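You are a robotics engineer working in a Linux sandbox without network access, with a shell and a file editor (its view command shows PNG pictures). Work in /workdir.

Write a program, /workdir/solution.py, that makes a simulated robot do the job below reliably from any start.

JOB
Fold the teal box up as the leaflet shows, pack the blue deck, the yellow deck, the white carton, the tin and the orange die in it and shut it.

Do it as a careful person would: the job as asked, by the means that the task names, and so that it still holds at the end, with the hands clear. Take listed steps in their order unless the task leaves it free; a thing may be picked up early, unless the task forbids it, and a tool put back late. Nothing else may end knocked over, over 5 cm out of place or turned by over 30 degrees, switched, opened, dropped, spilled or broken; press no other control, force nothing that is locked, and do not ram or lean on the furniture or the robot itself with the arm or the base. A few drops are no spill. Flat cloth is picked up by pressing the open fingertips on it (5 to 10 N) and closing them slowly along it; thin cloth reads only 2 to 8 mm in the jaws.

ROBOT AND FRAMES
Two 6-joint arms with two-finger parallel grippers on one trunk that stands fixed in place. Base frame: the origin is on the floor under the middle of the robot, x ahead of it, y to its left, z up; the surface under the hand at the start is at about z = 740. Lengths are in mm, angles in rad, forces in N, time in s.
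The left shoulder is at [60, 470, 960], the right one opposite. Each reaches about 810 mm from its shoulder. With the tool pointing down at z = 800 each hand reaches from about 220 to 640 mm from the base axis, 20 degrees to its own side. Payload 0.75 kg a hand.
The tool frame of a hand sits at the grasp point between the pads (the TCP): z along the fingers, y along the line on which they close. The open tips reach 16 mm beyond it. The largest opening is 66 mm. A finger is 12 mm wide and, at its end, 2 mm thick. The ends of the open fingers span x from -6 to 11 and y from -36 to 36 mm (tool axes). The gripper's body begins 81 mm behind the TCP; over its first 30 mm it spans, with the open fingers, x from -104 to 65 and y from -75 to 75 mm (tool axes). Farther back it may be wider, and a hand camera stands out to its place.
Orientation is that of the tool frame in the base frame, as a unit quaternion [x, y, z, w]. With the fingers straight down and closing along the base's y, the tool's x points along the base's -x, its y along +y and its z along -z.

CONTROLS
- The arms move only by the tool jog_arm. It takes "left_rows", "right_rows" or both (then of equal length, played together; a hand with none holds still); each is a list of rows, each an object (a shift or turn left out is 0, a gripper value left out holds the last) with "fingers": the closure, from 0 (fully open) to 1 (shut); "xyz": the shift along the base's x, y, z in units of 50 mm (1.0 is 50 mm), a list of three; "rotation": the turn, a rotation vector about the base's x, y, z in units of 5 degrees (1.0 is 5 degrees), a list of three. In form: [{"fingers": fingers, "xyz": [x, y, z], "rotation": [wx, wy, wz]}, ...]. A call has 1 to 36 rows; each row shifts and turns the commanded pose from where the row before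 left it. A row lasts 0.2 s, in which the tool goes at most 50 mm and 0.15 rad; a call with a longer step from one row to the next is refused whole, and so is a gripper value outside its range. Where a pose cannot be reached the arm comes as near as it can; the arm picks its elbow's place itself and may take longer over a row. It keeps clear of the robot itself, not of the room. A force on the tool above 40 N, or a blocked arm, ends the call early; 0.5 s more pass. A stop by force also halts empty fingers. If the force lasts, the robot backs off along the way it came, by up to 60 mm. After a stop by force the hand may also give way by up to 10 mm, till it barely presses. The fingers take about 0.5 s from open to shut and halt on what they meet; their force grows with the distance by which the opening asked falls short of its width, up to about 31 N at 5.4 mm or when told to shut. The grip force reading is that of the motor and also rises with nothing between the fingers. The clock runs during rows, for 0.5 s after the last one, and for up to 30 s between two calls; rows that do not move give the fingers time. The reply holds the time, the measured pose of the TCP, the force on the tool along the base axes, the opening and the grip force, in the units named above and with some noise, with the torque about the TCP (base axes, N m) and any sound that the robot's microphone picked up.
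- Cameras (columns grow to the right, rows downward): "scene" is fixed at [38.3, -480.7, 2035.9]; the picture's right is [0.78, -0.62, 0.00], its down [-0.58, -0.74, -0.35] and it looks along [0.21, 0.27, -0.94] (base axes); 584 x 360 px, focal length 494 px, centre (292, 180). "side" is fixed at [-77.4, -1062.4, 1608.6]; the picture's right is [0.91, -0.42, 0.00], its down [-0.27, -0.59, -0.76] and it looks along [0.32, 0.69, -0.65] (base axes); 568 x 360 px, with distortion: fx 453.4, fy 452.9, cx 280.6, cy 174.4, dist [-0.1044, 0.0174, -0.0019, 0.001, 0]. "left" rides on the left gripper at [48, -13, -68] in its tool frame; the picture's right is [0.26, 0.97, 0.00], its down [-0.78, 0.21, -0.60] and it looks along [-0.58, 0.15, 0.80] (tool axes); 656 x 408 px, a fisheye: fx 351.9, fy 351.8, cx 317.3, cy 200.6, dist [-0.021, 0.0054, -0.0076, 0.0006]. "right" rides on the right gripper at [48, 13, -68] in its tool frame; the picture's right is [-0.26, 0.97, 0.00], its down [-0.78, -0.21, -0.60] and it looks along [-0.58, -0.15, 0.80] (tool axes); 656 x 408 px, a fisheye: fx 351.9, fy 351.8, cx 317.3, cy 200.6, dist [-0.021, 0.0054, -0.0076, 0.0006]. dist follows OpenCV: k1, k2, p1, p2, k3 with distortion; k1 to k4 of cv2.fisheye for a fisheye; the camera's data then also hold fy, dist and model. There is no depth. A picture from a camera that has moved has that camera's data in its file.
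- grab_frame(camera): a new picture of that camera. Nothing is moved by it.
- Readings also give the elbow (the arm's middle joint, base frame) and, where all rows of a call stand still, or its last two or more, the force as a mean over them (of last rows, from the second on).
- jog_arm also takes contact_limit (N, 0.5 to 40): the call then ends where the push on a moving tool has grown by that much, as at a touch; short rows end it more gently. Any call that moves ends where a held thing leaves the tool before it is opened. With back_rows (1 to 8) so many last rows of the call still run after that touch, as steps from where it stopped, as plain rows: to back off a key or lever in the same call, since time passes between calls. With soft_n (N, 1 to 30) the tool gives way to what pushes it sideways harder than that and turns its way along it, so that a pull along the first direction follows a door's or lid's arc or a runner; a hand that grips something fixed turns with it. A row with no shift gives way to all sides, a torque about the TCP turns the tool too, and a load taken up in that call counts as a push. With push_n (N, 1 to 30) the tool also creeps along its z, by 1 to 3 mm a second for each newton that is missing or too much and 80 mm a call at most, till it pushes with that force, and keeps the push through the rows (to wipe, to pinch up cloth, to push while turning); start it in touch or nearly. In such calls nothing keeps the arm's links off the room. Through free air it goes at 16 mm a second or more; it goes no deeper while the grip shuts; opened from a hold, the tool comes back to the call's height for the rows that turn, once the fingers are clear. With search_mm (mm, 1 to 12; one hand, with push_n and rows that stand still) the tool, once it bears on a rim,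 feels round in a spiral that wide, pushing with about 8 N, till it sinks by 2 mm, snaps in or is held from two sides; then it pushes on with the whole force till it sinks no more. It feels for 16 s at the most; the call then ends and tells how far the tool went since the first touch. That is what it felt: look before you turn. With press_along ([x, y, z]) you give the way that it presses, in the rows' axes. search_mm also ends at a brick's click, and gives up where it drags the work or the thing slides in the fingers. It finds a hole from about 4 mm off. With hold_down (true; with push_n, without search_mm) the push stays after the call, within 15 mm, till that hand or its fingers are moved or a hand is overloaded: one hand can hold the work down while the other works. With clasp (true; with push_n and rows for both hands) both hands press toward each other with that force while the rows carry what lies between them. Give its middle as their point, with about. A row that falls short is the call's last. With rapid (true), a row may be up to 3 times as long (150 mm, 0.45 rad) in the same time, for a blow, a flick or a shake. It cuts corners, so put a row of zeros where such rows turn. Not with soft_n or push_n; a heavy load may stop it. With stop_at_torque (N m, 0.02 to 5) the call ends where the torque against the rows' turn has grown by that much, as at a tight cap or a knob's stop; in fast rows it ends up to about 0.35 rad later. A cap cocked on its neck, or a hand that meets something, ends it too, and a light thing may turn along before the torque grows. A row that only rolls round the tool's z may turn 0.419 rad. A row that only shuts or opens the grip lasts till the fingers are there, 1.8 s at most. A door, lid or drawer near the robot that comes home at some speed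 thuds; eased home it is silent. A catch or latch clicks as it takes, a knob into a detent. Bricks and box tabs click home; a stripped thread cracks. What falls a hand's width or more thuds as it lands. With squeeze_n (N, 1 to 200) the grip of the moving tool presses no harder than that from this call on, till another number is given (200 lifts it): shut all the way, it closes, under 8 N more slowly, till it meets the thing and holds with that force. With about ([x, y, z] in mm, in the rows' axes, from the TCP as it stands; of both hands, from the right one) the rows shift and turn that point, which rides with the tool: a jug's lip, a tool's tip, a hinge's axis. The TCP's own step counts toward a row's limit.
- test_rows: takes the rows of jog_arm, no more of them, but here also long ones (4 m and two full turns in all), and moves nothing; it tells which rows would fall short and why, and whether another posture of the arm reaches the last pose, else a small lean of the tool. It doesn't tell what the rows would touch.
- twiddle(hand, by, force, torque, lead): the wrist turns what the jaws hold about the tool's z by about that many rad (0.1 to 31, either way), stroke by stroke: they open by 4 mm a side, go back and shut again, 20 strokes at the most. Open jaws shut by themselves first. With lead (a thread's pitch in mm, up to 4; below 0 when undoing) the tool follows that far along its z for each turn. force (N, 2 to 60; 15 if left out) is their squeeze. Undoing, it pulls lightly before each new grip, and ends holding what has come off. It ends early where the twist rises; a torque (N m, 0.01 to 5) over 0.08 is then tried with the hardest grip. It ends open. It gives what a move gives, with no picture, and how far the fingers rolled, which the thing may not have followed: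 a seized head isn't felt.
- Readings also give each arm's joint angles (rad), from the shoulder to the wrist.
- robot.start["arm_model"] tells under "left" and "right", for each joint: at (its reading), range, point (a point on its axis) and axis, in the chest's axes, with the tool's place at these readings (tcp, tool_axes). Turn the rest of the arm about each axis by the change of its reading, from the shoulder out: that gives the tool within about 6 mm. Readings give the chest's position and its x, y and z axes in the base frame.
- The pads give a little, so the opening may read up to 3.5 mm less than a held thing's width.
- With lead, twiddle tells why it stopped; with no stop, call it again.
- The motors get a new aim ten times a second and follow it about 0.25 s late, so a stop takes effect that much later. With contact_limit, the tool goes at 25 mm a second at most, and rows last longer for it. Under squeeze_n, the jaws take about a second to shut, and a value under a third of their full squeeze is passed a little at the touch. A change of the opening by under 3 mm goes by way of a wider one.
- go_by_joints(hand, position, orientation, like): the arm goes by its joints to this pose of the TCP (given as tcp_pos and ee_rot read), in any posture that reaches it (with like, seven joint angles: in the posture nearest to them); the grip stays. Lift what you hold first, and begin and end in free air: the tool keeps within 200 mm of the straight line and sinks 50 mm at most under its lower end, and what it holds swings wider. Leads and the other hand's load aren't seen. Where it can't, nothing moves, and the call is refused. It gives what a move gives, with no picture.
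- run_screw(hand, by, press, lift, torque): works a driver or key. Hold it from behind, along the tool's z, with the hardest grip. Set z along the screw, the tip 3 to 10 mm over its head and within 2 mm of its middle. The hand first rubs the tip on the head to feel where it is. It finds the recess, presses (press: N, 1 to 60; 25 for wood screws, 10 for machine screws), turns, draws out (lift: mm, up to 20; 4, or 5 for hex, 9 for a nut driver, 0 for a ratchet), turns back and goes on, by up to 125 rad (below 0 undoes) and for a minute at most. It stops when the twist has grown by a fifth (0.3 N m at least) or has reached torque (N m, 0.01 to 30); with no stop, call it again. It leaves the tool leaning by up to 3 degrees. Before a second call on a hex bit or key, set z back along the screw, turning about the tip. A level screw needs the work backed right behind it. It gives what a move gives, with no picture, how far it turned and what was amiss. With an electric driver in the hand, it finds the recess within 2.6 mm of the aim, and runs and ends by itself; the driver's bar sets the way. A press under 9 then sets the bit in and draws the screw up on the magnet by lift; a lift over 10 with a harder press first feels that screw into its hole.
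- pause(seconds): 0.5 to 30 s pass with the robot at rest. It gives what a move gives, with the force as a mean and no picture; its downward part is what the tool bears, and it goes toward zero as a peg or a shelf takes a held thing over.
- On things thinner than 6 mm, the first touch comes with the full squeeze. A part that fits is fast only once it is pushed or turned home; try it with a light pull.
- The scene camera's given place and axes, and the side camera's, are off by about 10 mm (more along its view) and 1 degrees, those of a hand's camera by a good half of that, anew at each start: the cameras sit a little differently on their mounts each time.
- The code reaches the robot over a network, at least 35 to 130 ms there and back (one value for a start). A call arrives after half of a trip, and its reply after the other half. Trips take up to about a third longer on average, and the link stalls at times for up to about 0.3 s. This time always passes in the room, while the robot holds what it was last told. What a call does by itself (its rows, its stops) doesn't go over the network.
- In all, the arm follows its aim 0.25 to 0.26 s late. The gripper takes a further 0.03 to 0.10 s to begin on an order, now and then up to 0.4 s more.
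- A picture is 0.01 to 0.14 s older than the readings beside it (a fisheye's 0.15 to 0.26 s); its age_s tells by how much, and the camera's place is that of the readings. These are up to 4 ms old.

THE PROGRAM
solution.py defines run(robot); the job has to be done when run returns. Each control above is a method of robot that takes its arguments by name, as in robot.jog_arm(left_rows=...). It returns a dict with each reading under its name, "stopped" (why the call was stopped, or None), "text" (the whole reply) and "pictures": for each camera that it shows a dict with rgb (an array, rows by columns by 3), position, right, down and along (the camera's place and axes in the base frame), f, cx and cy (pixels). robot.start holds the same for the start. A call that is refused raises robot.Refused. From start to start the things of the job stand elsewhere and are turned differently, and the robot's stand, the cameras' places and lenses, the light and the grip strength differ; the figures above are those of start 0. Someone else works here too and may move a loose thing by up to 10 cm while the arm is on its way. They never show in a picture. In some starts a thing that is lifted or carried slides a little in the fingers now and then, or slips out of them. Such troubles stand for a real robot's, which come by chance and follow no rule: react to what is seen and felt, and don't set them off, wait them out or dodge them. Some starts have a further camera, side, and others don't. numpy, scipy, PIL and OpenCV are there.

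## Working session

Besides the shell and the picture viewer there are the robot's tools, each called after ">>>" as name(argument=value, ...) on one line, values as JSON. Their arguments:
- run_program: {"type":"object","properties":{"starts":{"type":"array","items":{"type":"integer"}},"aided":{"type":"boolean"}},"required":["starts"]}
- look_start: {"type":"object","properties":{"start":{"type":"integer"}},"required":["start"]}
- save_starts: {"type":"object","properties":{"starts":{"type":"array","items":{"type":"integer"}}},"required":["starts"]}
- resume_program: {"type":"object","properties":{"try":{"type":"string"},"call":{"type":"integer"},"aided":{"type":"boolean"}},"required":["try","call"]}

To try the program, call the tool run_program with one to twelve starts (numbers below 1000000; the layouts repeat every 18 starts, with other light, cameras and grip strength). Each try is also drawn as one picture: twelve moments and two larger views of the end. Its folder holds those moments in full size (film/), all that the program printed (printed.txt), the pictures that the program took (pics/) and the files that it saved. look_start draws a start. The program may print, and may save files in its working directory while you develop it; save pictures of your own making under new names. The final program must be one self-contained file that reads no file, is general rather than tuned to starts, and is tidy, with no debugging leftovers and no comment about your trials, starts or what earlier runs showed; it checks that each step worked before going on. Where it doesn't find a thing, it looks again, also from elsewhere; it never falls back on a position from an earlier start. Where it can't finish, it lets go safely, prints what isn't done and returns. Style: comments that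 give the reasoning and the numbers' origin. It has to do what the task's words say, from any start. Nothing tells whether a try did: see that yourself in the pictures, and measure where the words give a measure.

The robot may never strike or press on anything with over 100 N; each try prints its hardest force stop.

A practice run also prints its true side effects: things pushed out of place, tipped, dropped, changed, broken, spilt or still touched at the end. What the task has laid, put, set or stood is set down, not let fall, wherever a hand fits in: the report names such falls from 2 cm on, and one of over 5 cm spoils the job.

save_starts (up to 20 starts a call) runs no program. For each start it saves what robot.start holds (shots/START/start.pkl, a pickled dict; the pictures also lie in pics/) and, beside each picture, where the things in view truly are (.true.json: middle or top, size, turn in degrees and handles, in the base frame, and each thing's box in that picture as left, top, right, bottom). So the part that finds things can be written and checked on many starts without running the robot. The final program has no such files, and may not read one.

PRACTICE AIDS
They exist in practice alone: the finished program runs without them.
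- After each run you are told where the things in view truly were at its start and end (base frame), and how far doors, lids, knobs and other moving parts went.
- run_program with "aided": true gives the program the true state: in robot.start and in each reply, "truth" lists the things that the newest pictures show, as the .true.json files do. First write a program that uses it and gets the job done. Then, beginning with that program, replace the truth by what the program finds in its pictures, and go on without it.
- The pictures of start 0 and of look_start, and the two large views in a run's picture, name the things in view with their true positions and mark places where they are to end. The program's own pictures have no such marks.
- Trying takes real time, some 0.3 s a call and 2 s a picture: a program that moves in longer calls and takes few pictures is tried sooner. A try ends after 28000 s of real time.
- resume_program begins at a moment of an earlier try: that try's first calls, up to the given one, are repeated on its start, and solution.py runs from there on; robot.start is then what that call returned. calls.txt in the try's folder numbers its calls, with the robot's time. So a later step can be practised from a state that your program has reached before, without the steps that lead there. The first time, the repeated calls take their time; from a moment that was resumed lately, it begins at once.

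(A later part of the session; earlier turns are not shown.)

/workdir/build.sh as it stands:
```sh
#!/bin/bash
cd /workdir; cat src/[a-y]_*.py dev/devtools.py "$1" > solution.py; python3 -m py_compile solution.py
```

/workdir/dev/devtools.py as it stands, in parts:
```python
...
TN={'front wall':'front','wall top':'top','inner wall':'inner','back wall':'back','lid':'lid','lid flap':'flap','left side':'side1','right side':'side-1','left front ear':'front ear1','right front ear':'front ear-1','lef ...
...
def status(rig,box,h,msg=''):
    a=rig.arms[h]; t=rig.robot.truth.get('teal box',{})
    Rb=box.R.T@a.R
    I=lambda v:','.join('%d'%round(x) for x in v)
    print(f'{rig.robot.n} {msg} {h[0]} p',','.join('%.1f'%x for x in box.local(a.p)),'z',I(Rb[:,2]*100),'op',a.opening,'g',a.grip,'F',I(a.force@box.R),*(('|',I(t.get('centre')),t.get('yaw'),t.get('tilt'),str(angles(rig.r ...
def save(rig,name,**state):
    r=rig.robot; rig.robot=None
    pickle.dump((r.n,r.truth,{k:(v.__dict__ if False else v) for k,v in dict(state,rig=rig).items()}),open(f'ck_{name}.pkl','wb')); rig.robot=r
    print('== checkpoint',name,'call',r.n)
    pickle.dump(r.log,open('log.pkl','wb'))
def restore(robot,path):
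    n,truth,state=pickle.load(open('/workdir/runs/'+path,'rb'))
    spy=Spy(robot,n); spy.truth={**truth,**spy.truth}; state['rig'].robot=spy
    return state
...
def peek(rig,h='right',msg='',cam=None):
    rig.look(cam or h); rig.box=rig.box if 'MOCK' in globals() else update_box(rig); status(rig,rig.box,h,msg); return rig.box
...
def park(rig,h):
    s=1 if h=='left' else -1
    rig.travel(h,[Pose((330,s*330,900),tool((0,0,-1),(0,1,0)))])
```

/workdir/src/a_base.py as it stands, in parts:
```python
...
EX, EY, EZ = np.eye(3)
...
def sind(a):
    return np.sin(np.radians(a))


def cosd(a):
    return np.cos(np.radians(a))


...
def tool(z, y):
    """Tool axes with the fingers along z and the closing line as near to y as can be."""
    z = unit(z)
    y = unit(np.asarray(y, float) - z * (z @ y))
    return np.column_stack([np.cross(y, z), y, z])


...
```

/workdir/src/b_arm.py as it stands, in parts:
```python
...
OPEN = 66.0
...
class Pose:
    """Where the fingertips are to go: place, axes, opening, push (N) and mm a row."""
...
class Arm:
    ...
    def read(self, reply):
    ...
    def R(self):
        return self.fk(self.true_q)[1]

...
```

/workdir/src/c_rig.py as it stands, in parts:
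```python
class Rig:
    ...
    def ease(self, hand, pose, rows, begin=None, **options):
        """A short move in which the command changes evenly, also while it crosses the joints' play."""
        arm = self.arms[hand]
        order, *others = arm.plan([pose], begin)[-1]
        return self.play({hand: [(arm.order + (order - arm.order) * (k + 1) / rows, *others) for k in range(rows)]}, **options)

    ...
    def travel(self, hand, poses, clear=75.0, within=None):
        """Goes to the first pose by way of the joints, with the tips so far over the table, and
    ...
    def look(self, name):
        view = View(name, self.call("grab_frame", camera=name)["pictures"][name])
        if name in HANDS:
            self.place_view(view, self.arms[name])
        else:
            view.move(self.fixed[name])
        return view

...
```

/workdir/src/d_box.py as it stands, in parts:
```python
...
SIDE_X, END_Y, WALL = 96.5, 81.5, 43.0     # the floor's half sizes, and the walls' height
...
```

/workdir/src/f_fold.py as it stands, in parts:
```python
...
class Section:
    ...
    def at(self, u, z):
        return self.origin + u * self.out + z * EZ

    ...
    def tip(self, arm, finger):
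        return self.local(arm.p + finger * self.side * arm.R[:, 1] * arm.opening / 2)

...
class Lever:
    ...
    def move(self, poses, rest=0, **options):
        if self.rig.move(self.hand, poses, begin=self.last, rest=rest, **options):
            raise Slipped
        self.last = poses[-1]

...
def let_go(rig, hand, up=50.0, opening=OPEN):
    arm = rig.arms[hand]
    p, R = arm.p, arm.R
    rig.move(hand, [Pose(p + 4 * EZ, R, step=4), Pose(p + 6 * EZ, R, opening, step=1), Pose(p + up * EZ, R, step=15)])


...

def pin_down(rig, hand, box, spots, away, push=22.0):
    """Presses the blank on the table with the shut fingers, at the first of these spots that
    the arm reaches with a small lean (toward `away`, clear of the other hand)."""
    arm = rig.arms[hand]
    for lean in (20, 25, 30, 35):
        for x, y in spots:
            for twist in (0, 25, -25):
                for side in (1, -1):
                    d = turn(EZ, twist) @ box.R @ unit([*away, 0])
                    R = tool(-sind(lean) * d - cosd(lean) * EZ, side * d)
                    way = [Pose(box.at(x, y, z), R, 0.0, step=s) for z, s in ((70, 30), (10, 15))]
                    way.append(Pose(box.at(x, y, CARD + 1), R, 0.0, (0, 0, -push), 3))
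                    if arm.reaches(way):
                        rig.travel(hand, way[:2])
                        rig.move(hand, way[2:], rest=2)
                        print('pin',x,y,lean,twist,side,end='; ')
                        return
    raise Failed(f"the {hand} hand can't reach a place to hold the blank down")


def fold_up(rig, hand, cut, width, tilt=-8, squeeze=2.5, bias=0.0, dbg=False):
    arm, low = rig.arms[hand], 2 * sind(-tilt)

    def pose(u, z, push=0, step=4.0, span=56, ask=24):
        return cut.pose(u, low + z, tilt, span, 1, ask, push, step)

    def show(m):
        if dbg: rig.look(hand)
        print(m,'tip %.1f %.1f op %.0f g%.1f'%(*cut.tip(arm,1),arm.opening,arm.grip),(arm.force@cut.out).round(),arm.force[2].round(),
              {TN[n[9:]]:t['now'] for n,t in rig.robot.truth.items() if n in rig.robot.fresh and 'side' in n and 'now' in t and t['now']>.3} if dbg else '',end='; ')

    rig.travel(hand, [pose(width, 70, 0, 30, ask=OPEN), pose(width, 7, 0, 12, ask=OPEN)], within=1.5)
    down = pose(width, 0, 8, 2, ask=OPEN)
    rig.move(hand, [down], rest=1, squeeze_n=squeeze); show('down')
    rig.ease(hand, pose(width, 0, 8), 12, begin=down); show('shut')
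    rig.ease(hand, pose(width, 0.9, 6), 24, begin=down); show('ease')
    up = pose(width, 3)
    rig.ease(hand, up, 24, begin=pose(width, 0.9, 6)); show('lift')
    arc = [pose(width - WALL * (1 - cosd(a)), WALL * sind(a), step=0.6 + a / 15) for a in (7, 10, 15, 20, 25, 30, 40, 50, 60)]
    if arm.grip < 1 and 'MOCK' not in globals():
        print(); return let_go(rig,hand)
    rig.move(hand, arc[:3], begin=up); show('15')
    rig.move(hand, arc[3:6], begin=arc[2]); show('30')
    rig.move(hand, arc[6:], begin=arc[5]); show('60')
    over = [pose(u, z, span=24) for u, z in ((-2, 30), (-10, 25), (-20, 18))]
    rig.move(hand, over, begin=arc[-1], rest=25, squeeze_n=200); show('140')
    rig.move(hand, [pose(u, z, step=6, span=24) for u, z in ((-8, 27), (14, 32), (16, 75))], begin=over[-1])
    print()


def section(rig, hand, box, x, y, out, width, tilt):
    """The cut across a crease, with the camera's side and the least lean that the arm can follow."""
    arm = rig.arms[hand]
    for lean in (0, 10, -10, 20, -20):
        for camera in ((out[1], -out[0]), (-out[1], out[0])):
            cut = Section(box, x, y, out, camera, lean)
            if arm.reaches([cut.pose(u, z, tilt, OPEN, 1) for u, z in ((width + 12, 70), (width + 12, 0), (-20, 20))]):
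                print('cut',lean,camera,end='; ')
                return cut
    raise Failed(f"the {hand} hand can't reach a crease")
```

>>> resume_program(try="032_start7", call=32, aided=true)

```text
start 7: the program ran to its end; ended at 268 s after 85 calls; force stops 0; side effects: none; picture: runs/034_start7/film.png
truly, at the start (base frame, mm): teal box middle [459.0, -159.0, 741.0], turned -173.0 degrees; blue deck middle [506.0, 202.0, 758.0], turned -86.0 degrees; teal box inside top [459.0, -161.0, 743.0], turned -173.0 degrees; yellow deck middle [507.0, 106.0, 758.0], turned -93.0 degrees; white carton middle [407.0, 104.0, 762.0], turned -84.0 degrees; tin middle [406.0, 200.0, 761.0], turned -89.0 degrees; orange die middle [316.0, 151.0, 761.0], turned -75.0 degrees; teal box right side middle [342.0, -173.0, 741.0], turned to 0.0 degrees (shut 90.0, open 0.0); teal box right front ear middle [330.0, -68.0, 741.0], turned to -0.0 degrees (shut 90.0, open 0.0); teal box front wall middle [447.0, -56.0, 741.0], turned to -0.0 degrees (shut 90.0, open 0.0); red parts board middle [411.0, 153.0, 744.0], turned -89.0 degrees; teal box right back ear middle [354.0, -275.0, 741.0], turned to 0.0 degrees (shut 90.0, open 0.0); teal box wall top middle [444.0, -32.0, 741.0], turned to -0.0 degrees (shut 90.0, open 0.0); teal box inner wall middle [441.0, -8.0, 741.0], turned to 0.0 degrees (shut 90.0, open 0.0); teal box back wall middle [471.0, -262.0, 741.0], turned to -0.0 degrees (shut 90.0, open 0.0); teal box left side middle [577.0, -145.0, 741.0], turned to 0.0 degrees (shut 90.0, open 0.0)
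truly, at the end (base frame, mm): teal box middle [396.0, -175.0, 742.0], turned -177.0 degrees; blue deck middle [506.0, 202.0, 758.0], turned -86.0 degrees; teal box inside top [396.0, -176.0, 743.0], turned -177.0 degrees; yellow deck middle [507.0, 106.0, 758.0], turned -93.0 degrees; white carton middle [407.0, 104.0, 762.0], turned -84.0 degrees; tin middle [406.0, 200.0, 761.0], turned -89.0 degrees; orange die middle [316.0, 151.0, 761.0], turned -75.0 degrees; teal box front wall middle [389.0, -71.0, 741.0], turned to 0.1 degrees (shut 90.0, open 0.0); teal box wall top middle [388.0, -47.0, 742.0], turned to 0.6 degrees (shut 90.0, open 0.0); teal box inner wall middle [386.0, -22.0, 742.0], turned to -0.0 degrees (shut 90.0, open 0.0); teal box right front ear middle [280.0, -76.0, 759.0], turned to 1.2 degrees (shut 90.0, open 0.0); teal box back wall middle [402.0, -278.0, 742.0], turned to -0.3 degrees (shut 90.0, open 0.0); teal box right side middle [286.0, -181.0, 758.0], turned to 51.0 degrees (shut 90.0, open 0.0); teal box right back ear middle [292.0, -284.0, 758.0], turned to 0.1 degrees (shut 90.0, open 0.0); teal box lid middle [408.0, -375.0, 741.0], turned to 0.2 degrees (shut 90.0, open 0.0); teal box left front ear middle [507.0, -62.0, 742.0], turned to 1.2 degrees (shut 90.0, open 0.0)
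truly, parts that move: teal box right side turns from 90 (shut) to 0 (open) degrees: 0 at the start, 0 to 93.1 on the way, 51 at the end; teal box right front ear turns from 90 (shut) to 0 (open) degrees: -0 at the start, -0 to 3.8 on the way, 1.2 at the end; teal box front wall turns from 90 (shut) to 0 (open) degrees: -0 at the start, -0.1 to 5 on the way, 0.1 at the end; teal box right back ear turns from 90 (shut) to 0 (open) degrees: 0 at the start, 0 to 0.2 on the way, 0.1 at the end; teal box wall top turns from 90 (shut) to 0 (open) degrees: -0 at the start, -0 to 0.6 on the way, 0.6 at the end; teal box inner wall turns from 90 (shut) to 0 (open) degrees: 0 at the start, 0 to 0 on the way, -0 at the end; teal box back wall turns from 90 (shut) to 0 (open) degrees: -0 at the start, -1 to -0 on the way, -0.3 at the end; teal box left side turns from 90 (shut) to 0 (open) degrees: 0 at the start, 0 to 5.4 on the way, 0.1 at the end
pin 40 105 20 0 1; cut 0 (0, 1); down tip 49.5 -1.8 op 66 g0.0 0.0 12.0 {}; shut tip 48.6 -1.7 op 52 g2.5 6.0 18.0 {}; ease tip 39.0 -0.6 op 34 g2.0 4.0 -1.0 {'side-1': 0.4}; lift tip 37.3 2.6 op 29 g2.5 4.0 -2.0 {'side-1': 1.3}; 15 tip 24.0 13.9 op 24 g0.0 0.0 -2.0 {'side-1': 1.3}; 30 tip 19.9 25.1 op 24 g0.1 0.0 -2.0 {'side-1': 1.3}; 60 tip 4.3 40.5 op 24 g0.1 -0.0 -3.0 {'side-1': 1.3}; 140 tip -22.7 18.7 op 24 g0.1 2.0 0.0 {'side-1': 1.3}; 
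55 free r p -104.8,30.0,78.6 z 14,0,-99 op 24.5 g 0.0 F 0,0,-2 | 395,-167,742 -173.0 0 {}
cut 0 (0, 1); down tip 48.5 -1.6 op 66 g0.1 1.0 16.0 {'side-1': 1.3}; shut tip 48.4 -1.9 op 52 g2.8 7.0 18.0 {'side-1': 1.3}; ease tip 41.7 -1.4 op 33 g3.5 5.0 -0.0 {'side-1': 1.0}; lift tip 40.0 -0.3 op 26 g2.5 5.0 -2.0 {'side-1': 1.8}; 15 tip 38.9 5.6 op 26 g3.9 9.0 -5.0 {'side-1': 8.6}; 30 tip 37.5 15.3 op 26 g4.9 9.0 -6.0 {'side-1': 16.1}; 60 tip 14.3 36.5 op 26 g2.6 7.0 -1.0 {'side-1': 62.6}; 140 tip -6.3 15.0 op 26 g3.9 11.0 4.0 {'side-1': 93.1}; 
77 free r p -108.3,33.4,77.2 z 14,0,-99 op 24.2 g 0.1 F 1,0,-2 | 405,-167,742 -171.0 1 {side-1=51}
pin -40 105 20 0 1; cut 10 (0, -1); down tip 44.5 -2.8 op 66 g0.1 -5.0 9.0 {'side-1': 51.1}; shut tip 38.1 -2.7 op 41 g2.0 2.0 6.0 {'side-1': 51.1}; ease tip 36.3 -2.4 op 37 g2.8 10.0 -0.0 {'side-1': 51.1}; lift tip 26.4 4.0 op 24 g0.0 5.0 -3.0 {'side-1': 51.1, 'side1': 0.5}; 
95 free r p 114.2,33.5,54.8 z -17,16,-97 op 65.8 g 0.1 F 0,0,-2 | 400,-172,742 -174.0 0 {side-1=51}
cut 0 (0, 1); down tip 44.8 -3.4 op 65 g0.1 -6.0 10.0 {'side-1': 51.1, 'side1': 0.5}; shut tip 38.9 -3.3 op 39 g2.9 4.0 4.0 {'side-1': 51.1, 'side1': 0.5}; ease tip 36.0 -0.2 op 35 g2.9 -3.0 -1.0 {'side-1': 51.1, 'side1': 4.1}; lift tip 34.9 1.3 op 30 g1.6 9.0 -4.0 {'side-1': 51.1, 'side1': 5.4}; 15 tip 24.2 12.0 op 24 g0.1 2.0 -2.0 {'side-1': 51.1}; 30 tip 21.4 22.8 op 24 g0.0 5.0 -2.0 {'side-1': 51.1}; 60 tip 6.0 38.1 op 24 g0.0 7.0 -1.0 {'side-1': 51.1}; 140 tip -19.3 17.8 op 24 g0.1 5.0 -2.0 {'side-1': 51.1}; 
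115 free r p 106.7,35.1,76.6 z -15,-1,-99 op 23.8 g 0.0 F 0,-2,-3 | 395,-176,742 -176.0 0 {side-1=51}
== checkpoint sides call 117
```

```bash
cd /workdir; python3 - <<'E'
s=open('src/f_fold.py').read()
a=s.index('def fold_up('); b=s.index('def section(')
s=s[:a]+'''def fold_up(rig, hand, cut, width, tilt=-8, force=11.0, dbg=False):
    arm, low = rig.arms[hand], 2 * sind(-tilt)

    def pose(angle, r=width, along=0.0, across=0.0, lift=0.0, step=4.0):
        """The outer fingertip on the panel; it pushes along it toward the crease, and across."""
        p = cut.pose(r * cosd(angle), low + r * sind(angle) + lift, tilt, 40, 1, step=step)
        p.push = (-along * cosd(angle) - across * sind(angle)) * cut.out + (across * cosd(angle) - along * sind(angle)) * EZ
        return p

    def show(m):
        if dbg: rig.look(hand)
        print(m,'tip %.1f %.1f g%.1f'%(*cut.tip(arm,1),arm.grip),(arm.force@cut.out).round(),arm.force[2].round(),
              {TN[n[9:]]:t['now'] for n,t in rig.robot.truth.items() if n in rig.robot.fresh and n[9:] in TN and t['now']>1.5} if dbg else '',end='; ')

    rig.travel(hand, [pose(0, width + 5, lift=70, step=30), pose(0, width + 5, lift=7, step=12)], within=1.5)
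    down = [pose(0, width + 5, across=-8, step=2), pose(0, width + 5, across=-8), pose(0, width, force, -5, step=0.7)]
    rig.move(hand, down, rest=2, squeeze_n=200); show('down')
    arc = [pose(a, width, np.interp(a, (30, 60), (force, 2)), np.interp(a, (0, 12), (0, 3.5)), step=0.8 + a / 12)
           for a in (0, 3, 6, 10, 15, 20, 30, 40, 50, 60)]
    rig.move(hand, arc[:5], begin=down[-1]); show('15')
    rig.move(hand, arc[5:], begin=arc[4]); show('60')
    over = [pose(a, r, 0, 4) for a, r in ((80, 37), (100, 35), (120, 34), (142, 34))]
    rig.move(hand, over, begin=arc[-1], rest=25); show('140')
    rig.move(hand, [pose(a, 35, step=7) for a in (120, 95, 70)] + [pose(70, 35, lift=45, step=15)], begin=over[-1])
    print()


'''+s[b:]
s=s.replace("def pin_down(rig, hand, box, spots, away, push=22.0):","def pin_down(rig, hand, box, spots, away, against=(0, 0, 0), push=25.0):")
s=s.replace("""(0, 0, -push), 3))
""","""(0, 0, -push), 3))
                    way.append(Pose(way[-1].p, R, 0.0, way[-1].push + against))
""")
open('src/f_fold.py','w').write(s)
E
cat > exp/e13.py <<'E'

def run(robot):
    rig=restore(robot,'032_start7/ck_slid.pkl')['rig']; h='right'; a=rig.arms[h]
    for s in (-1,1):
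        pin_down(rig,'left',rig.box,[(-s*50,105),(-s*50,150)],(0,1),5*s*rig.box.R[:,0])
        for k in range(2):
            fold_up(rig,h,section(rig,h,rig.box,s*SIDE_X,45,(s,0),WALL,-8),WALL,dbg=True,force=11+3*k); peek(rig,h,'free')
            if rig.box.angle[f'side{s}']>10: break
        rig.travel(h,[Pose(rig.box.at(0,-100,120),tool(-EZ,-EX))])
        let_go(rig,'left',70,0)
    save(rig,'sides')
E
./build.sh exp/e13.py; python3 dev/mock.py 7 | tail -1
```

```text
Traceback (most recent call last):
  File "/workdir/dev/mock.py", line 34, in <module>
    with contextlib.redirect_stdout(b): G['run'](Rb())
                                        ~~~~~~~~^^^^^^
  File "/workdir/solution.py", line 969, in run
    fold_up(rig,h,section(rig,h,rig.box,s*SIDE_X,45,(s,0),WALL,-8),WALL,dbg=True,force=11+3*k); peek(rig,h,'free')
    ~~~~~~~^^^^^^^^^^^^^^^^^^^^^^^^^^^^^^^^^^^^^^^^^^^^^^^^^^^^^^^^^^^^^^^^^^^^^^^^^^^^^^^^^^^
  File "/workdir/solution.py", line 832, in fold_up
    rig.travel(hand, [pose(0, width + 5, lift=70, step=30), pose(0, width + 5, lift=7, step=12)], within=1.5)
    ~~~~~~~~~~^^^^^^^^^^^^^^^^^^^^^^^^^^^^^^^^^^^^^^^^^^^^^^^^^^^^^^^^^^^^^^^^^^^^^^^^^^^^^^^^^^^^^^^^^^^^^^^
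  File "/workdir/solution.py", line 382, in travel
    self.go(hand, way + poses, within)
    ~~~~~~~^^^^^^^^^^^^^^^^^^^^^^^^^^^
  File "/workdir/solution.py", line 360, in go
    self.move(hand, poses)
    ~~~~~~~~~^^^^^^^^^^^^^
  File "/workdir/solution.py", line 348, in move
    steps = self.arms[hand].plan(poses, begin)
  File "/workdir/solution.py", line 244, in plan
    raise Failed(f"the {self.name} arm can't reach {to.p.round()}")
sol.Failed: the right arm can't reach [ 509. -111.  750.]
```

>>> resume_program(try="032_start7", call=32, aided=true)

```text
start 7: the program crashed; ended at 173 s after 56 calls; force stops 0; side effects: travel box front is still touched; picture: runs/035_start7/film.png
truly, at the start (base frame, mm): teal box middle [459.0, -159.0, 741.0], turned -173.0 degrees; blue deck middle [506.0, 202.0, 758.0], turned -86.0 degrees; teal box inside top [459.0, -161.0, 743.0], turned -173.0 degrees; yellow deck middle [507.0, 106.0, 758.0], turned -93.0 degrees; white carton middle [407.0, 104.0, 762.0], turned -84.0 degrees; tin middle [406.0, 200.0, 761.0], turned -89.0 degrees; orange die middle [316.0, 151.0, 761.0], turned -75.0 degrees; teal box right side middle [342.0, -173.0, 741.0], turned to 0.0 degrees (shut 90.0, open 0.0); teal box right front ear middle [330.0, -68.0, 741.0], turned to -0.0 degrees (shut 90.0, open 0.0); teal box front wall middle [447.0, -56.0, 741.0], turned to -0.0 degrees (shut 90.0, open 0.0); red parts board middle [411.0, 153.0, 744.0], turned -89.0 degrees; teal box right back ear middle [354.0, -275.0, 741.0], turned to 0.0 degrees (shut 90.0, open 0.0); teal box wall top middle [444.0, -32.0, 741.0], turned to -0.0 degrees (shut 90.0, open 0.0); teal box inner wall middle [441.0, -8.0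, 741.0], turned to 0.0 degrees (shut 90.0, open 0.0); teal box back wall middle [471.0, -262.0, 741.0], turned to -0.0 degrees (shut 90.0, open 0.0); teal box left side middle [577.0, -145.0, 741.0], turned to 0.0 degrees (shut 90.0, open 0.0)
truly, at the end (base frame, mm): teal box middle [391.0, -172.0, 742.0], turned -175.0 degrees; blue deck middle [506.0, 202.0, 758.0], turned -86.0 degrees; teal box inside top [391.0, -173.0, 743.0], turned -175.0 degrees; yellow deck middle [507.0, 106.0, 758.0], turned -93.0 degrees; white carton middle [407.0, 104.0, 762.0], turned -84.0 degrees; tin middle [406.0, 200.0, 761.0], turned -89.0 degrees; orange die middle [316.0, 151.0, 761.0], turned -75.0 degrees; teal box front wall middle [382.0, -69.0, 741.0], turned to 0.1 degrees (shut 90.0, open 0.0); teal box wall top middle [380.0, -44.0, 741.0], turned to 0.8 degrees (shut 90.0, open 0.0); teal box inner wall middle [378.0, -20.0, 742.0], turned to 0.0 degrees (shut 90.0, open 0.0); teal box right front ear middle [265.0, -77.0, 742.0], turned to 1.1 degrees (shut 90.0, open 0.0); teal box left front ear middle [500.0, -57.0, 742.0], turned to 0.2 degrees (shut 90.0, open 0.0); teal box left side middle [509.0, -162.0, 742.0], turned to -0.0 degrees (shut 90.0, open 0.0); teal box right side middle [273.0, -181.0, 742.0], turned to 0.2 degrees (shut 90.0, open 0.0); teal box left back ear middle [517.0, -264.0, 742.0], turned to 0.2 degrees (shut 90.0, open 0.0); teal box back wall middle [400.0, -275.0, 742.0], turned to -0.5 degrees (shut 90.0, open 0.0)
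truly, parts that move: teal box right side turns from 90 (shut) to 0 (open) degrees: 0 at the start, 0 to 0.2 on the way, 0.2 at the end; teal box right front ear turns from 90 (shut) to 0 (open) degrees: -0 at the start, -0 to 1.1 on the way, 1.1 at the end; teal box front wall turns from 90 (shut) to 0 (open) degrees: -0 at the start, -0.1 to 0.3 on the way, 0.1 at the end; teal box right back ear turns from 90 (shut) to 0 (open) degrees: 0 at the start, 0 to 0.2 on the way, 0.2 at the end; teal box wall top turns from 90 (shut) to 0 (open) degrees: -0 at the start, -0 to 0.8 on the way, 0.8 at the end; teal box inner wall turns from 90 (shut) to 0 (open) degrees: 0 at the start, 0 to 0 on the way, 0 at the end; teal box back wall turns from 90 (shut) to 0 (open) degrees: -0 at the start, -0.6 to -0 on the way, -0.5 at the end; teal box left side turns from 90 (shut) to 0 (open) degrees: 0 at the start, 0 to 8.3 on the way, -0 at the end
by 6.0 mm and 0.017 rad)"]
  !! 41 None ["right hand out of reach, approached as far as the arm can: row 1 (row 1: the arm would meet the robot's body; short by 6.0 mm and 0.0 rad)"]
down tip 50.1 9.9 g0.1 0.0 0.0 {}; 15 tip 30.9 13.8 g0.0 1.0 -2.0 {}; 60 tip 19.7 36.2 g0.1 2.0 -2.0 {}; 140 tip -27.0 16.5 g0.0 2.0 1.0 {}; 
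51 free r p -94.5,44.7,76.9 z 14,-1,-99 op 39.7 g 0.0 F 0,-1,-2 | 393,-168,742 -174.0 0 {}
cut 0 (0, 1);   !! 52 None ["right hand out of reach, approached as far as the arm can: row 9 (row 9: the arm would meet the robot's body; short by 9.0 mm and 0.0 rad)"]
  !! 56 None ["right hand out of reach, approached as far as the arm can: row 1 (row 1: the arm would meet the robot's body; short by 3.0 mm and 0.0 rad)"]
down tip 47.1 7.3 g0.0 0.0 1.0 {}; 15 tip 28.5 13.7 g0.0 0.0 -2.0 {}; 60 tip 18.2 36.9 g0.0 1.0 -2.0 {}; 140 tip -27.8 16.2 g0.0 3.0 2.0 {}; 
66 free r p -91.2,45.0,79.0 z 14,-1,-99 op 39.7 g 0.1 F 1,0,-2 | 393,-168,742 -174.0 0 {}
pin -50 105 20 0 1; cut 10 (0, -1); down tip 39.8 -2.5 g1.5 7.0 3.0 {}; 15 tip 38.0 4.1 g4.1 15.0 -4.0 {'side1': 8.3}; 60 tip 17.1 34.7 g0.1 6.0 -1.0 {}; 140 tip -24.3 16.4 g0.1 4.0 -1.0 {}; 
88 free r p 93.8,51.0,82.6 z -14,16,-98 op 39.9 g 0.1 F 0,0,-2 | 391,-172,742 -175.0 0 {}
cut 0 (0, -1); Traceback (most recent call last):
  File "<frozen runpy>", line 203, in _run_module_as_main
  File "<frozen runpy>", line 88, in _run_code
  File "solution.py", line 969, in run
    fold_up(rig,h,section(rig,h,rig.box,s*SIDE_X,45,(s,0),WALL,-8),WALL,dbg=True,force=11+3*k); peek(rig,h,'free')
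    ~~~~~~~^^^^^^^^^^^^^^^^^^^^^^^^^^^^^^^^^^^^^^^^^^^^^^^^^^^^^^^^^^^^^^^^^^^^^^^^^^^^^^^^^^^
  File "solution.py", line 832, in fold_up
    rig.travel(hand, [pose(0, width + 5, lift=70, step=30), pose(0, width + 5, lift=7, step=12)], within=1.5)
    ~~~~~~~~~~^^^^^^^^^^^^^^^^^^^^^^^^^^^^^^^^^^^^^^^^^^^^^^^^^^^^^^^^^^^^^^^^^^^^^^^^^^^^^^^^^^^^^^^^^^^^^^^
  File "solution.py", line 382, in travel
    self.go(hand, way + poses, within)
    ~~~~~~~^^^^^^^^^^^^^^^^^^^^^^^^^^^
  File "solution.py", line 360, in go
    self.move(hand, poses)
    ~~~~~~~~~^^^^^^^^^^^^^
  File "solution.py", line 348, in move
    steps = self.arms[hand].plan(poses, begin)
  File "solution.py", line 244, in plan
    raise Failed(f"the {self.name} arm can't reach {to.p.round()}")
sol.Failed: the right arm can't reach [ 512. -117.  750.]
```

```bash
cd /workdir; python3 - <<'E'
s=open('src/f_fold.py').read()
s=s.replace("""    arc = [pose(a, width, np.interp(a, (30, 60), (force, 2)), np.interp(a, (0, 12), (0, 3.5)), step=0.8 + a / 12)
           for a in (0, 3, 6, 10, 15, 20, 30, 40, 50, 60)]
    rig.move(hand, arc[:5], begin=down[-1]); show('15')
    rig.move(hand, arc[5:], begin=arc[4]); show('60')
""","""    arc = [pose(a, width, np.interp(a, (20, 60), (force, 2)), np.interp(a, (0, 12, 25), (0, 5, 3)), step=1 + a / 12)
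           for a in (0, 3, 6, 10, 15, 20, 30, 40, 50, 60)]
    rig.move(hand, arc[:7], begin=down[-1]); show('30')
    rig.move(hand, arc[7:], begin=arc[6]); show('60')
""")
s=s.replace("for u, z in ((width + 12, 70), (width + 12, 0), (-20, 20))]","for u, z in ((width + 22, 70), (width + 22, 0), (-20, 20))]")
open('src/f_fold.py','w').write(s)
E
cat > exp/e13.py <<'E'

def run(robot):
    rig=restore(robot,'031_start2/ck_slid.pkl')['rig']; h='right'; a=rig.arms[h]
    park(rig,h)
    for s in (-1,1):
        pin_down(rig,'left',rig.box,[(-s*50,105),(-s*20,105)],(0,1),10*s*rig.box.R[:,0],27)
        status(rig,rig.box,'left')
        for k in range(2):
            fold_up(rig,h,section(rig,h,rig.box,s*SIDE_X,50,(s,0),WALL,-8),WALL,dbg=True,force=16); peek(rig,h,'free')
            if rig.box.angle[f'side{s}']>10: break
        rig.travel(h,[Pose(rig.box.at(0,-100,120),tool(-EZ,-EX))])
        let_go(rig,'left',70,0)
    save(rig,'sides')
E
./build.sh exp/e13.py; python3 dev/mock.py 2 v 2>&1 | grep -o "pin[^;]*;\|cut[^;]*;\|mock ok\|Failed:.*\|.*Error.*" | tr '\n' ' '
```

```text
mock ok pin 20 105 30 25 1; cut 0 (0, 1); cut 0 (0, 1); pin -50 105 20 0 -1; cut 10 (0, -1); cut 10 (0, -1); 
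```

>>> resume_program(try="031_start2", call=29, aided=true)

```text
start 2: the program ran to its end; ended at 209 s after 72 calls; force stops 0; side effects: none; picture: runs/036_start2/film.png
truly, at the start (base frame, mm): teal box middle [419.0, -180.0, 741.0], turned 177.0 degrees; blue deck middle [484.0, 151.0, 758.0], turned -87.0 degrees; teal box inside top [418.0, -182.0, 743.0], turned 177.0 degrees; yellow deck middle [483.0, 55.0, 758.0], turned -94.0 degrees; white carton middle [383.0, 56.0, 762.0], turned -85.0 degrees; tin middle [384.0, 152.0, 761.0], turned -90.0 degrees; orange die middle [293.0, 104.0, 761.0], turned -76.0 degrees; red parts board middle [388.0, 104.0, 744.0], turned -90.0 degrees; teal box right side middle [301.0, -174.0, 741.0], turned to 0.0 degrees (shut 90.0, open 0.0); teal box inner wall middle [427.0, -28.0, 741.0], turned to 0.0 degrees (shut 90.0, open 0.0); teal box right front ear middle [306.0, -69.0, 741.0], turned to -0.0 degrees (shut 90.0, open 0.0); teal box wall top middle [425.0, -52.0, 741.0], turned to -0.0 degrees (shut 90.0, open 0.0); teal box front wall middle [424.0, -77.0, 741.0], turned to -0.0 degrees (shut 90.0, open 0.0); teal box right back ear middle [295.0, -276.0, 741.0], turned to 0.0 degrees (shut 90.0, open 0.0); teal box back wall middle [413.0, -283.0, 741.0], turned to -0.0 degrees (shut 90.0, open 0.0); teal box left side middle [537.0, -187.0, 741.0], turned to 0.0 degrees (shut 90.0, open 0.0)
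truly, at the end (base frame, mm): teal box middle [405.0, -219.0, 742.0], turned 174.0 degrees; blue deck middle [484.0, 151.0, 758.0], turned -87.0 degrees; teal box inside top [405.0, -221.0, 743.0], turned 174.0 degrees; yellow deck middle [483.0, 55.0, 758.0], turned -94.0 degrees; white carton middle [383.0, 56.0, 762.0], turned -85.0 degrees; tin middle [384.0, 152.0, 761.0], turned -90.0 degrees; orange die middle [293.0, 104.0, 761.0], turned -76.0 degrees; teal box front wall middle [416.0, -116.0, 742.0], turned to 0.0 degrees (shut 90.0, open 0.0); teal box right front ear middle [299.0, -102.0, 742.0], turned to 1.2 degrees (shut 90.0, open 0.0); teal box wall top middle [419.0, -92.0, 742.0], turned to 0.7 degrees (shut 90.0, open 0.0); teal box inner wall middle [422.0, -67.0, 742.0], turned to 0.1 degrees (shut 90.0, open 0.0); teal box back wall middle [394.0, -322.0, 742.0], turned to -0.1 degrees (shut 90.0, open 0.0); teal box right side middle [288.0, -206.0, 742.0], turned to 0.0 degrees (shut 90.0, open 0.0); teal box lid middle [383.0, -419.0, 741.0], turned to 0.1 degrees (shut 90.0, open 0.0); teal box left back ear middle [511.0, -334.0, 742.0], turned to 0.2 degrees (shut 90.0, open 0.0); teal box right back ear middle [277.0, -308.0, 742.0], turned to 0.2 degrees (shut 90.0, open 0.0)
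truly, parts that move: teal box right side turns from 90 (shut) to 0 (open) degrees: 0 at the start, -0.1 to 0.2 on the way, 0 at the end; teal box inner wall turns from 90 (shut) to 0 (open) degrees: 0 at the start, 0 to 0.1 on the way, 0.1 at the end; teal box right front ear turns from 90 (shut) to 0 (open) degrees: -0 at the start, -0 to 1.3 on the way, 1.2 at the end; teal box wall top turns from 90 (shut) to 0 (open) degrees: -0 at the start, -0 to 0.7 on the way, 0.7 at the end; teal box front wall turns from 90 (shut) to 0 (open) degrees: -0 at the start, -0.1 to 0.4 on the way, 0 at the end; teal box right back ear turns from 90 (shut) to 0 (open) degrees: 0 at the start, 0 to 0.2 on the way, 0.2 at the end; teal box back wall turns from 90 (shut) to 0 (open) degrees: -0 at the start, -0.7 to -0 on the way, -0.1 at the end; teal box left side turns from 90 (shut) to 0 (open) degrees: 0 at the start, 0 to 13.7 on the way, 0.5 at the end
pin 20 105 30 25 1; 32  l p 15.6,106.3,-0.6 z 19,-44,-88 op 0.2 g 19.3 F -1,7,29
cut 0 (0, 1); down tip 43.4 -0.1 g4.0 12.0 3.0 {}; 30 tip 25.1 24.3 g0.2 1.0 -2.0 {}; 60 tip 17.4 39.5 g0.0 -0.0 -2.0 {}; 140 tip -30.3 21.0 g0.0 2.0 1.0 {}; 
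49 free r p -88.5,51.9,82.8 z 14,0,-99 op 39.7 g 0.1 F 0,1,-3 | 416,-212,742 179.0 0 {}
cut 0 (0, 1); down tip 43.4 -0.3 g3.7 10.0 3.0 {}; 30 tip 23.4 23.9 g0.1 -0.0 -3.0 {}; 60 tip 16.8 38.9 g0.1 -0.0 -2.0 {}; 140 tip -30.0 21.4 g0.2 2.0 1.0 {}; 
63 free r p -88.1,50.5,81.9 z 14,1,-99 op 39.9 g 0.1 F 1,0,-3 | 416,-212,742 179.0 0 {}
pin -50 105 20 0 -1; 69  l p -52.2,107.1,-0.7 z -1,-33,-94 op 0.2 g 19.0 F -12,11,26
cut 10 (0, -1); down tip 41.1 0.1 g4.5 14.0 4.0 {}; 30 tip 36.7 7.5 g4.9 15.0 -5.0 {'side1': 9.7}; 60 tip 13.8 32.5 g0.1 6.0 -2.0 {}; 140 tip -31.8 12.9 g0.0 3.0 -2.0 {}; 
84 free r p 90.0,59.3,76.0 z -15,17,-97 op 40.0 g 0.0 F 0,0,-2 | 410,-217,742 176.0 0 {}
cut 0 (0, -1); down tip 41.2 -0.6 g3.6 13.0 3.0 {}; 30 tip 37.0 9.8 g4.8 16.0 -5.0 {'side1': 13.7}; 60 tip 15.7 33.8 g0.0 6.0 -2.0 {}; 140 tip -30.2 14.7 g0.0 4.0 -2.0 {}; 
99 free r p 91.9,57.1,79.7 z -14,0,-99 op 40.0 g 0.2 F 0,1,-2 | 405,-220,742 174.0 0 {}
== checkpoint sides call 101
```

```bash
cd /workdir; python3 - <<'E'
s=open('src/f_fold.py').read()
a=s.index('def fold_up('); b=s.index('def section(')
s=s[:a]+'''def fold_up(rig, hand, cut, width, tilt=-10, squeeze=6.0, dbg=False):
    arm, low = rig.arms[hand], 2 * sind(-tilt)

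    def pose(u, z, push=0, step=4.0, span=56, ask=12):
        return cut.pose(u, low + z, tilt, span, 1, ask, push, step)

    def show(m):
        if dbg: rig.look(hand)
        print(m,'%.1f %.1f op %.0f g%.1f'%(*cut.tip(arm,1),arm.opening,arm.grip),int(arm.force@cut.out),int(arm.force[2]),
              *[(TN[n[9:]],t['now']) for n,t in rig.robot.truth.items() if n in rig.robot.fresh and n[9:] in TN and t['now']>1.5],end='; ')

    rig.travel(hand, [pose(width, 70, 0, 30, ask=OPEN), pose(width, 7, 0, 12, ask=OPEN)], within=1.5)
    down = pose(width, 0, 12, 2, ask=OPEN)
    rig.move(hand, [down], rest=1, squeeze_n=squeeze); show('down')
    last = pose(width - 5, 0, 12)
    rig.ease(hand, last, 20, begin=down); show('shut')
    for z, rows in ((1, 24), (6, 12), (11, 12), (16, 10), (22, 8), (30, 8)):
        to = pose(np.sqrt(width ** 2 - z ** 2) - 5, z)
        rig.ease(hand, to, rows, begin=last); show(z)
        last = to
        if arm.opening < 13 and 'MOCK' not in globals(): break
    print(); let_go(rig,hand)


'''+s[b:]
open('src/f_fold.py','w').write(s)
E
sed -i 's/,WALL,-8),WALL,dbg=True,force=16)/,WALL,-10),WALL,dbg=True)/; s/10\*s\*rig.box.R/7*s*rig.box.R/' exp/e13.py
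./build.sh exp/e13.py; python3 dev/mock.py 2 v 2>&1 | grep -o "pin[^;]*;\|cut[^;]*;\|mock ok\|Failed:.*\|.*Error.*" | tr '\n' ' '
```

```text
mock ok pin 20 105 30 25 1; cut 0 (0, 1); cut 0 (0, 1); pin -50 105 20 0 -1; cut 10 (0, -1); cut 10 (0, -1); 
```

>>> resume_program(try="031_start2", call=29, aided=true)

```text
start 2: the program ran to its end; ended at 260 s after 99 calls; force stops 0; side effects: none; picture: runs/037_start2/film.png
truly, at the start (base frame, mm): teal box middle [419.0, -180.0, 741.0], turned 177.0 degrees; blue deck middle [484.0, 151.0, 758.0], turned -87.0 degrees; teal box inside top [418.0, -182.0, 743.0], turned 177.0 degrees; yellow deck middle [483.0, 55.0, 758.0], turned -94.0 degrees; white carton middle [383.0, 56.0, 762.0], turned -85.0 degrees; tin middle [384.0, 152.0, 761.0], turned -90.0 degrees; orange die middle [293.0, 104.0, 761.0], turned -76.0 degrees; red parts board middle [388.0, 104.0, 744.0], turned -90.0 degrees; teal box right side middle [301.0, -174.0, 741.0], turned to 0.0 degrees (shut 90.0, open 0.0); teal box inner wall middle [427.0, -28.0, 741.0], turned to 0.0 degrees (shut 90.0, open 0.0); teal box right front ear middle [306.0, -69.0, 741.0], turned to -0.0 degrees (shut 90.0, open 0.0); teal box wall top middle [425.0, -52.0, 741.0], turned to -0.0 degrees (shut 90.0, open 0.0); teal box front wall middle [424.0, -77.0, 741.0], turned to -0.0 degrees (shut 90.0, open 0.0); teal box right back ear middle [295.0, -276.0, 741.0], turned to 0.0 degrees (shut 90.0, open 0.0); teal box back wall middle [413.0, -283.0, 741.0], turned to -0.0 degrees (shut 90.0, open 0.0); teal box left side middle [537.0, -187.0, 741.0], turned to 0.0 degrees (shut 90.0, open 0.0)
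truly, at the end (base frame, mm): teal box middle [399.0, -219.0, 742.0], turned 172.0 degrees; blue deck middle [484.0, 151.0, 758.0], turned -87.0 degrees; teal box inside top [399.0, -221.0, 743.0], turned 172.0 degrees; yellow deck middle [483.0, 55.0, 758.0], turned -94.0 degrees; white carton middle [383.0, 56.0, 762.0], turned -85.0 degrees; tin middle [384.0, 152.0, 761.0], turned -90.0 degrees; orange die middle [293.0, 104.0, 761.0], turned -76.0 degrees; teal box front wall middle [413.0, -117.0, 742.0], turned to 0.0 degrees (shut 90.0, open 0.0); teal box wall top middle [417.0, -92.0, 742.0], turned to 0.8 degrees (shut 90.0, open 0.0); teal box right front ear middle [297.0, -99.0, 742.0], turned to 1.2 degrees (shut 90.0, open 0.0); teal box inner wall middle [420.0, -68.0, 742.0], turned to 0.1 degrees (shut 90.0, open 0.0); teal box back wall middle [385.0, -322.0, 742.0], turned to -0.1 degrees (shut 90.0, open 0.0); teal box right side middle [282.0, -203.0, 742.0], turned to 0.1 degrees (shut 90.0, open 0.0); teal box lid middle [372.0, -419.0, 741.0], turned to 0.1 degrees (shut 90.0, open 0.0); teal box left back ear middle [501.0, -337.0, 750.0], turned to 0.2 degrees (shut 90.0, open 0.0); teal box right back ear middle [269.0, -305.0, 742.0], turned to 0.2 degrees (shut 90.0, open 0.0)
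truly, parts that move: teal box right side turns from 90 (shut) to 0 (open) degrees: 0 at the start, 0 to 4.6 on the way, 0.1 at the end; teal box inner wall turns from 90 (shut) to 0 (open) degrees: 0 at the start, 0 to 0.1 on the way, 0.1 at the end; teal box right front ear turns from 90 (shut) to 0 (open) degrees: -0 at the start, -0 to 1.3 on the way, 1.2 at the end; teal box wall top turns from 90 (shut) to 0 (open) degrees: -0 at the start, -0 to 0.8 on the way, 0.8 at the end; teal box front wall turns from 90 (shut) to 0 (open) degrees: -0 at the start, -0 to 1.3 on the way, 0 at the end; teal box right back ear turns from 90 (shut) to 0 (open) degrees: 0 at the start, 0 to 0.2 on the way, 0.2 at the end; teal box back wall turns from 90 (shut) to 0 (open) degrees: -0 at the start, -0.9 to -0 on the way, -0.1 at the end; teal box left side turns from 90 (shut) to 0 (open) degrees: 0 at the start, 0 to 51.3 on the way, 21.8 at the end
pin 20 105 30 25 1; 32  l p 15.1,107.3,-0.8 z 20,-44,-88 op 0.3 g 19.1 F 2,1,32
cut 0 (0, 1); down 48.0 -0.1 op 66 g0.1 3 17; shut 47.4 -0.3 op 41 g5.1 15 26; 1 43.4 0.5 op 42 g5.4 8 -1; 6 43.4 3.2 op 41 g4.2 8 -3 ('side-1', 4.2); 11 21.0 16.3 op 28 g0.0 1 -1; 16 12.7 21.4 op 16 g0.0 0 -1; 22 8.5 26.4 op 12 g0.1 1 -2; 
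54 free r p -96.5,48.2,78.6 z 17,0,-98 op 66.3 g 0.0 F -1,0,-2 | 416,-212,742 179.0 0 {}
cut 0 (0, 1); down 48.7 -0.2 op 66 g0.0 1 20; shut 48.5 -0.1 op 38 g5.8 16 24; 1 43.0 0.2 op 37 g5.7 10 -2; 6 42.9 3.2 op 37 g5.1 9 -4 ('side-1', 4.6); 11 12.6 18.8 op 14 g0.1 0 -2; 16 12.9 23.1 op 17 g0.0 0 -1; 22 7.2 29.6 op 12 g0.1 1 -2; 
71 free r p -94.2,50.9,83.0 z 17,1,-99 op 66.1 g 0.1 F 0,1,-3 | 416,-212,742 179.0 0 {}
pin -50 105 20 0 -1; 77  l p -52.1,106.2,-0.7 z -1,-33,-94 op 0.3 g 18.8 F -8,8,24
cut 10 (0, -1); down 45.3 -0.0 op 65 g0.1 -2 13; shut 38.6 0.2 op 40 g5.1 15 2; 1 36.1 3.6 op 36 g3.3 7 -1 ('side1', 4.7); 6 35.3 5.3 op 34 g4.0 10 -3 ('side1', 7.0); 11 34.3 8.9 op 33 g3.9 11 -5 ('side1', 10.8); 16 7.7 15.6 op 14 g0.1 4 -1; 22 6.3 23.3 op 13 g0.1 3 -1; 30 2.2 31.6 op 16 g0.0 4 -1; 
101 free r p 92.3,56.7,79.7 z -19,16,-97 op 66.0 g 0.1 F 0,0,-1 | 408,-215,742 176.0 0 {}
cut 0 (0, 1); down 46.6 -0.6 op 65 g0.1 -4 12; shut 39.3 -0.4 op 34 g4.6 15 1; 1 37.8 2.0 op 32 g3.5 7 -3 ('side1', 3.6); 6 37.4 4.4 op 32 g3.7 11 -4 ('side1', 6.9); 11 36.4 7.6 op 31 g4.7 10 -4 ('side1', 11.3); 16 34.8 11.2 op 30 g3.8 11 -6 ('side1', 16.0); 22 30.6 21.4 op 22 g4.3 8 -3 ('side1', 31.1); 30 20.8 32.3 op 14 g3.1 9 -1 ('side1', 51.3); 
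126 free r p 114.0,53.9,80.6 z -16,-1,-99 op 66.3 g 0.0 F 0,-1,-2 | 399,-220,742 172.0 0 {side1=22}
== checkpoint sides call 128
```

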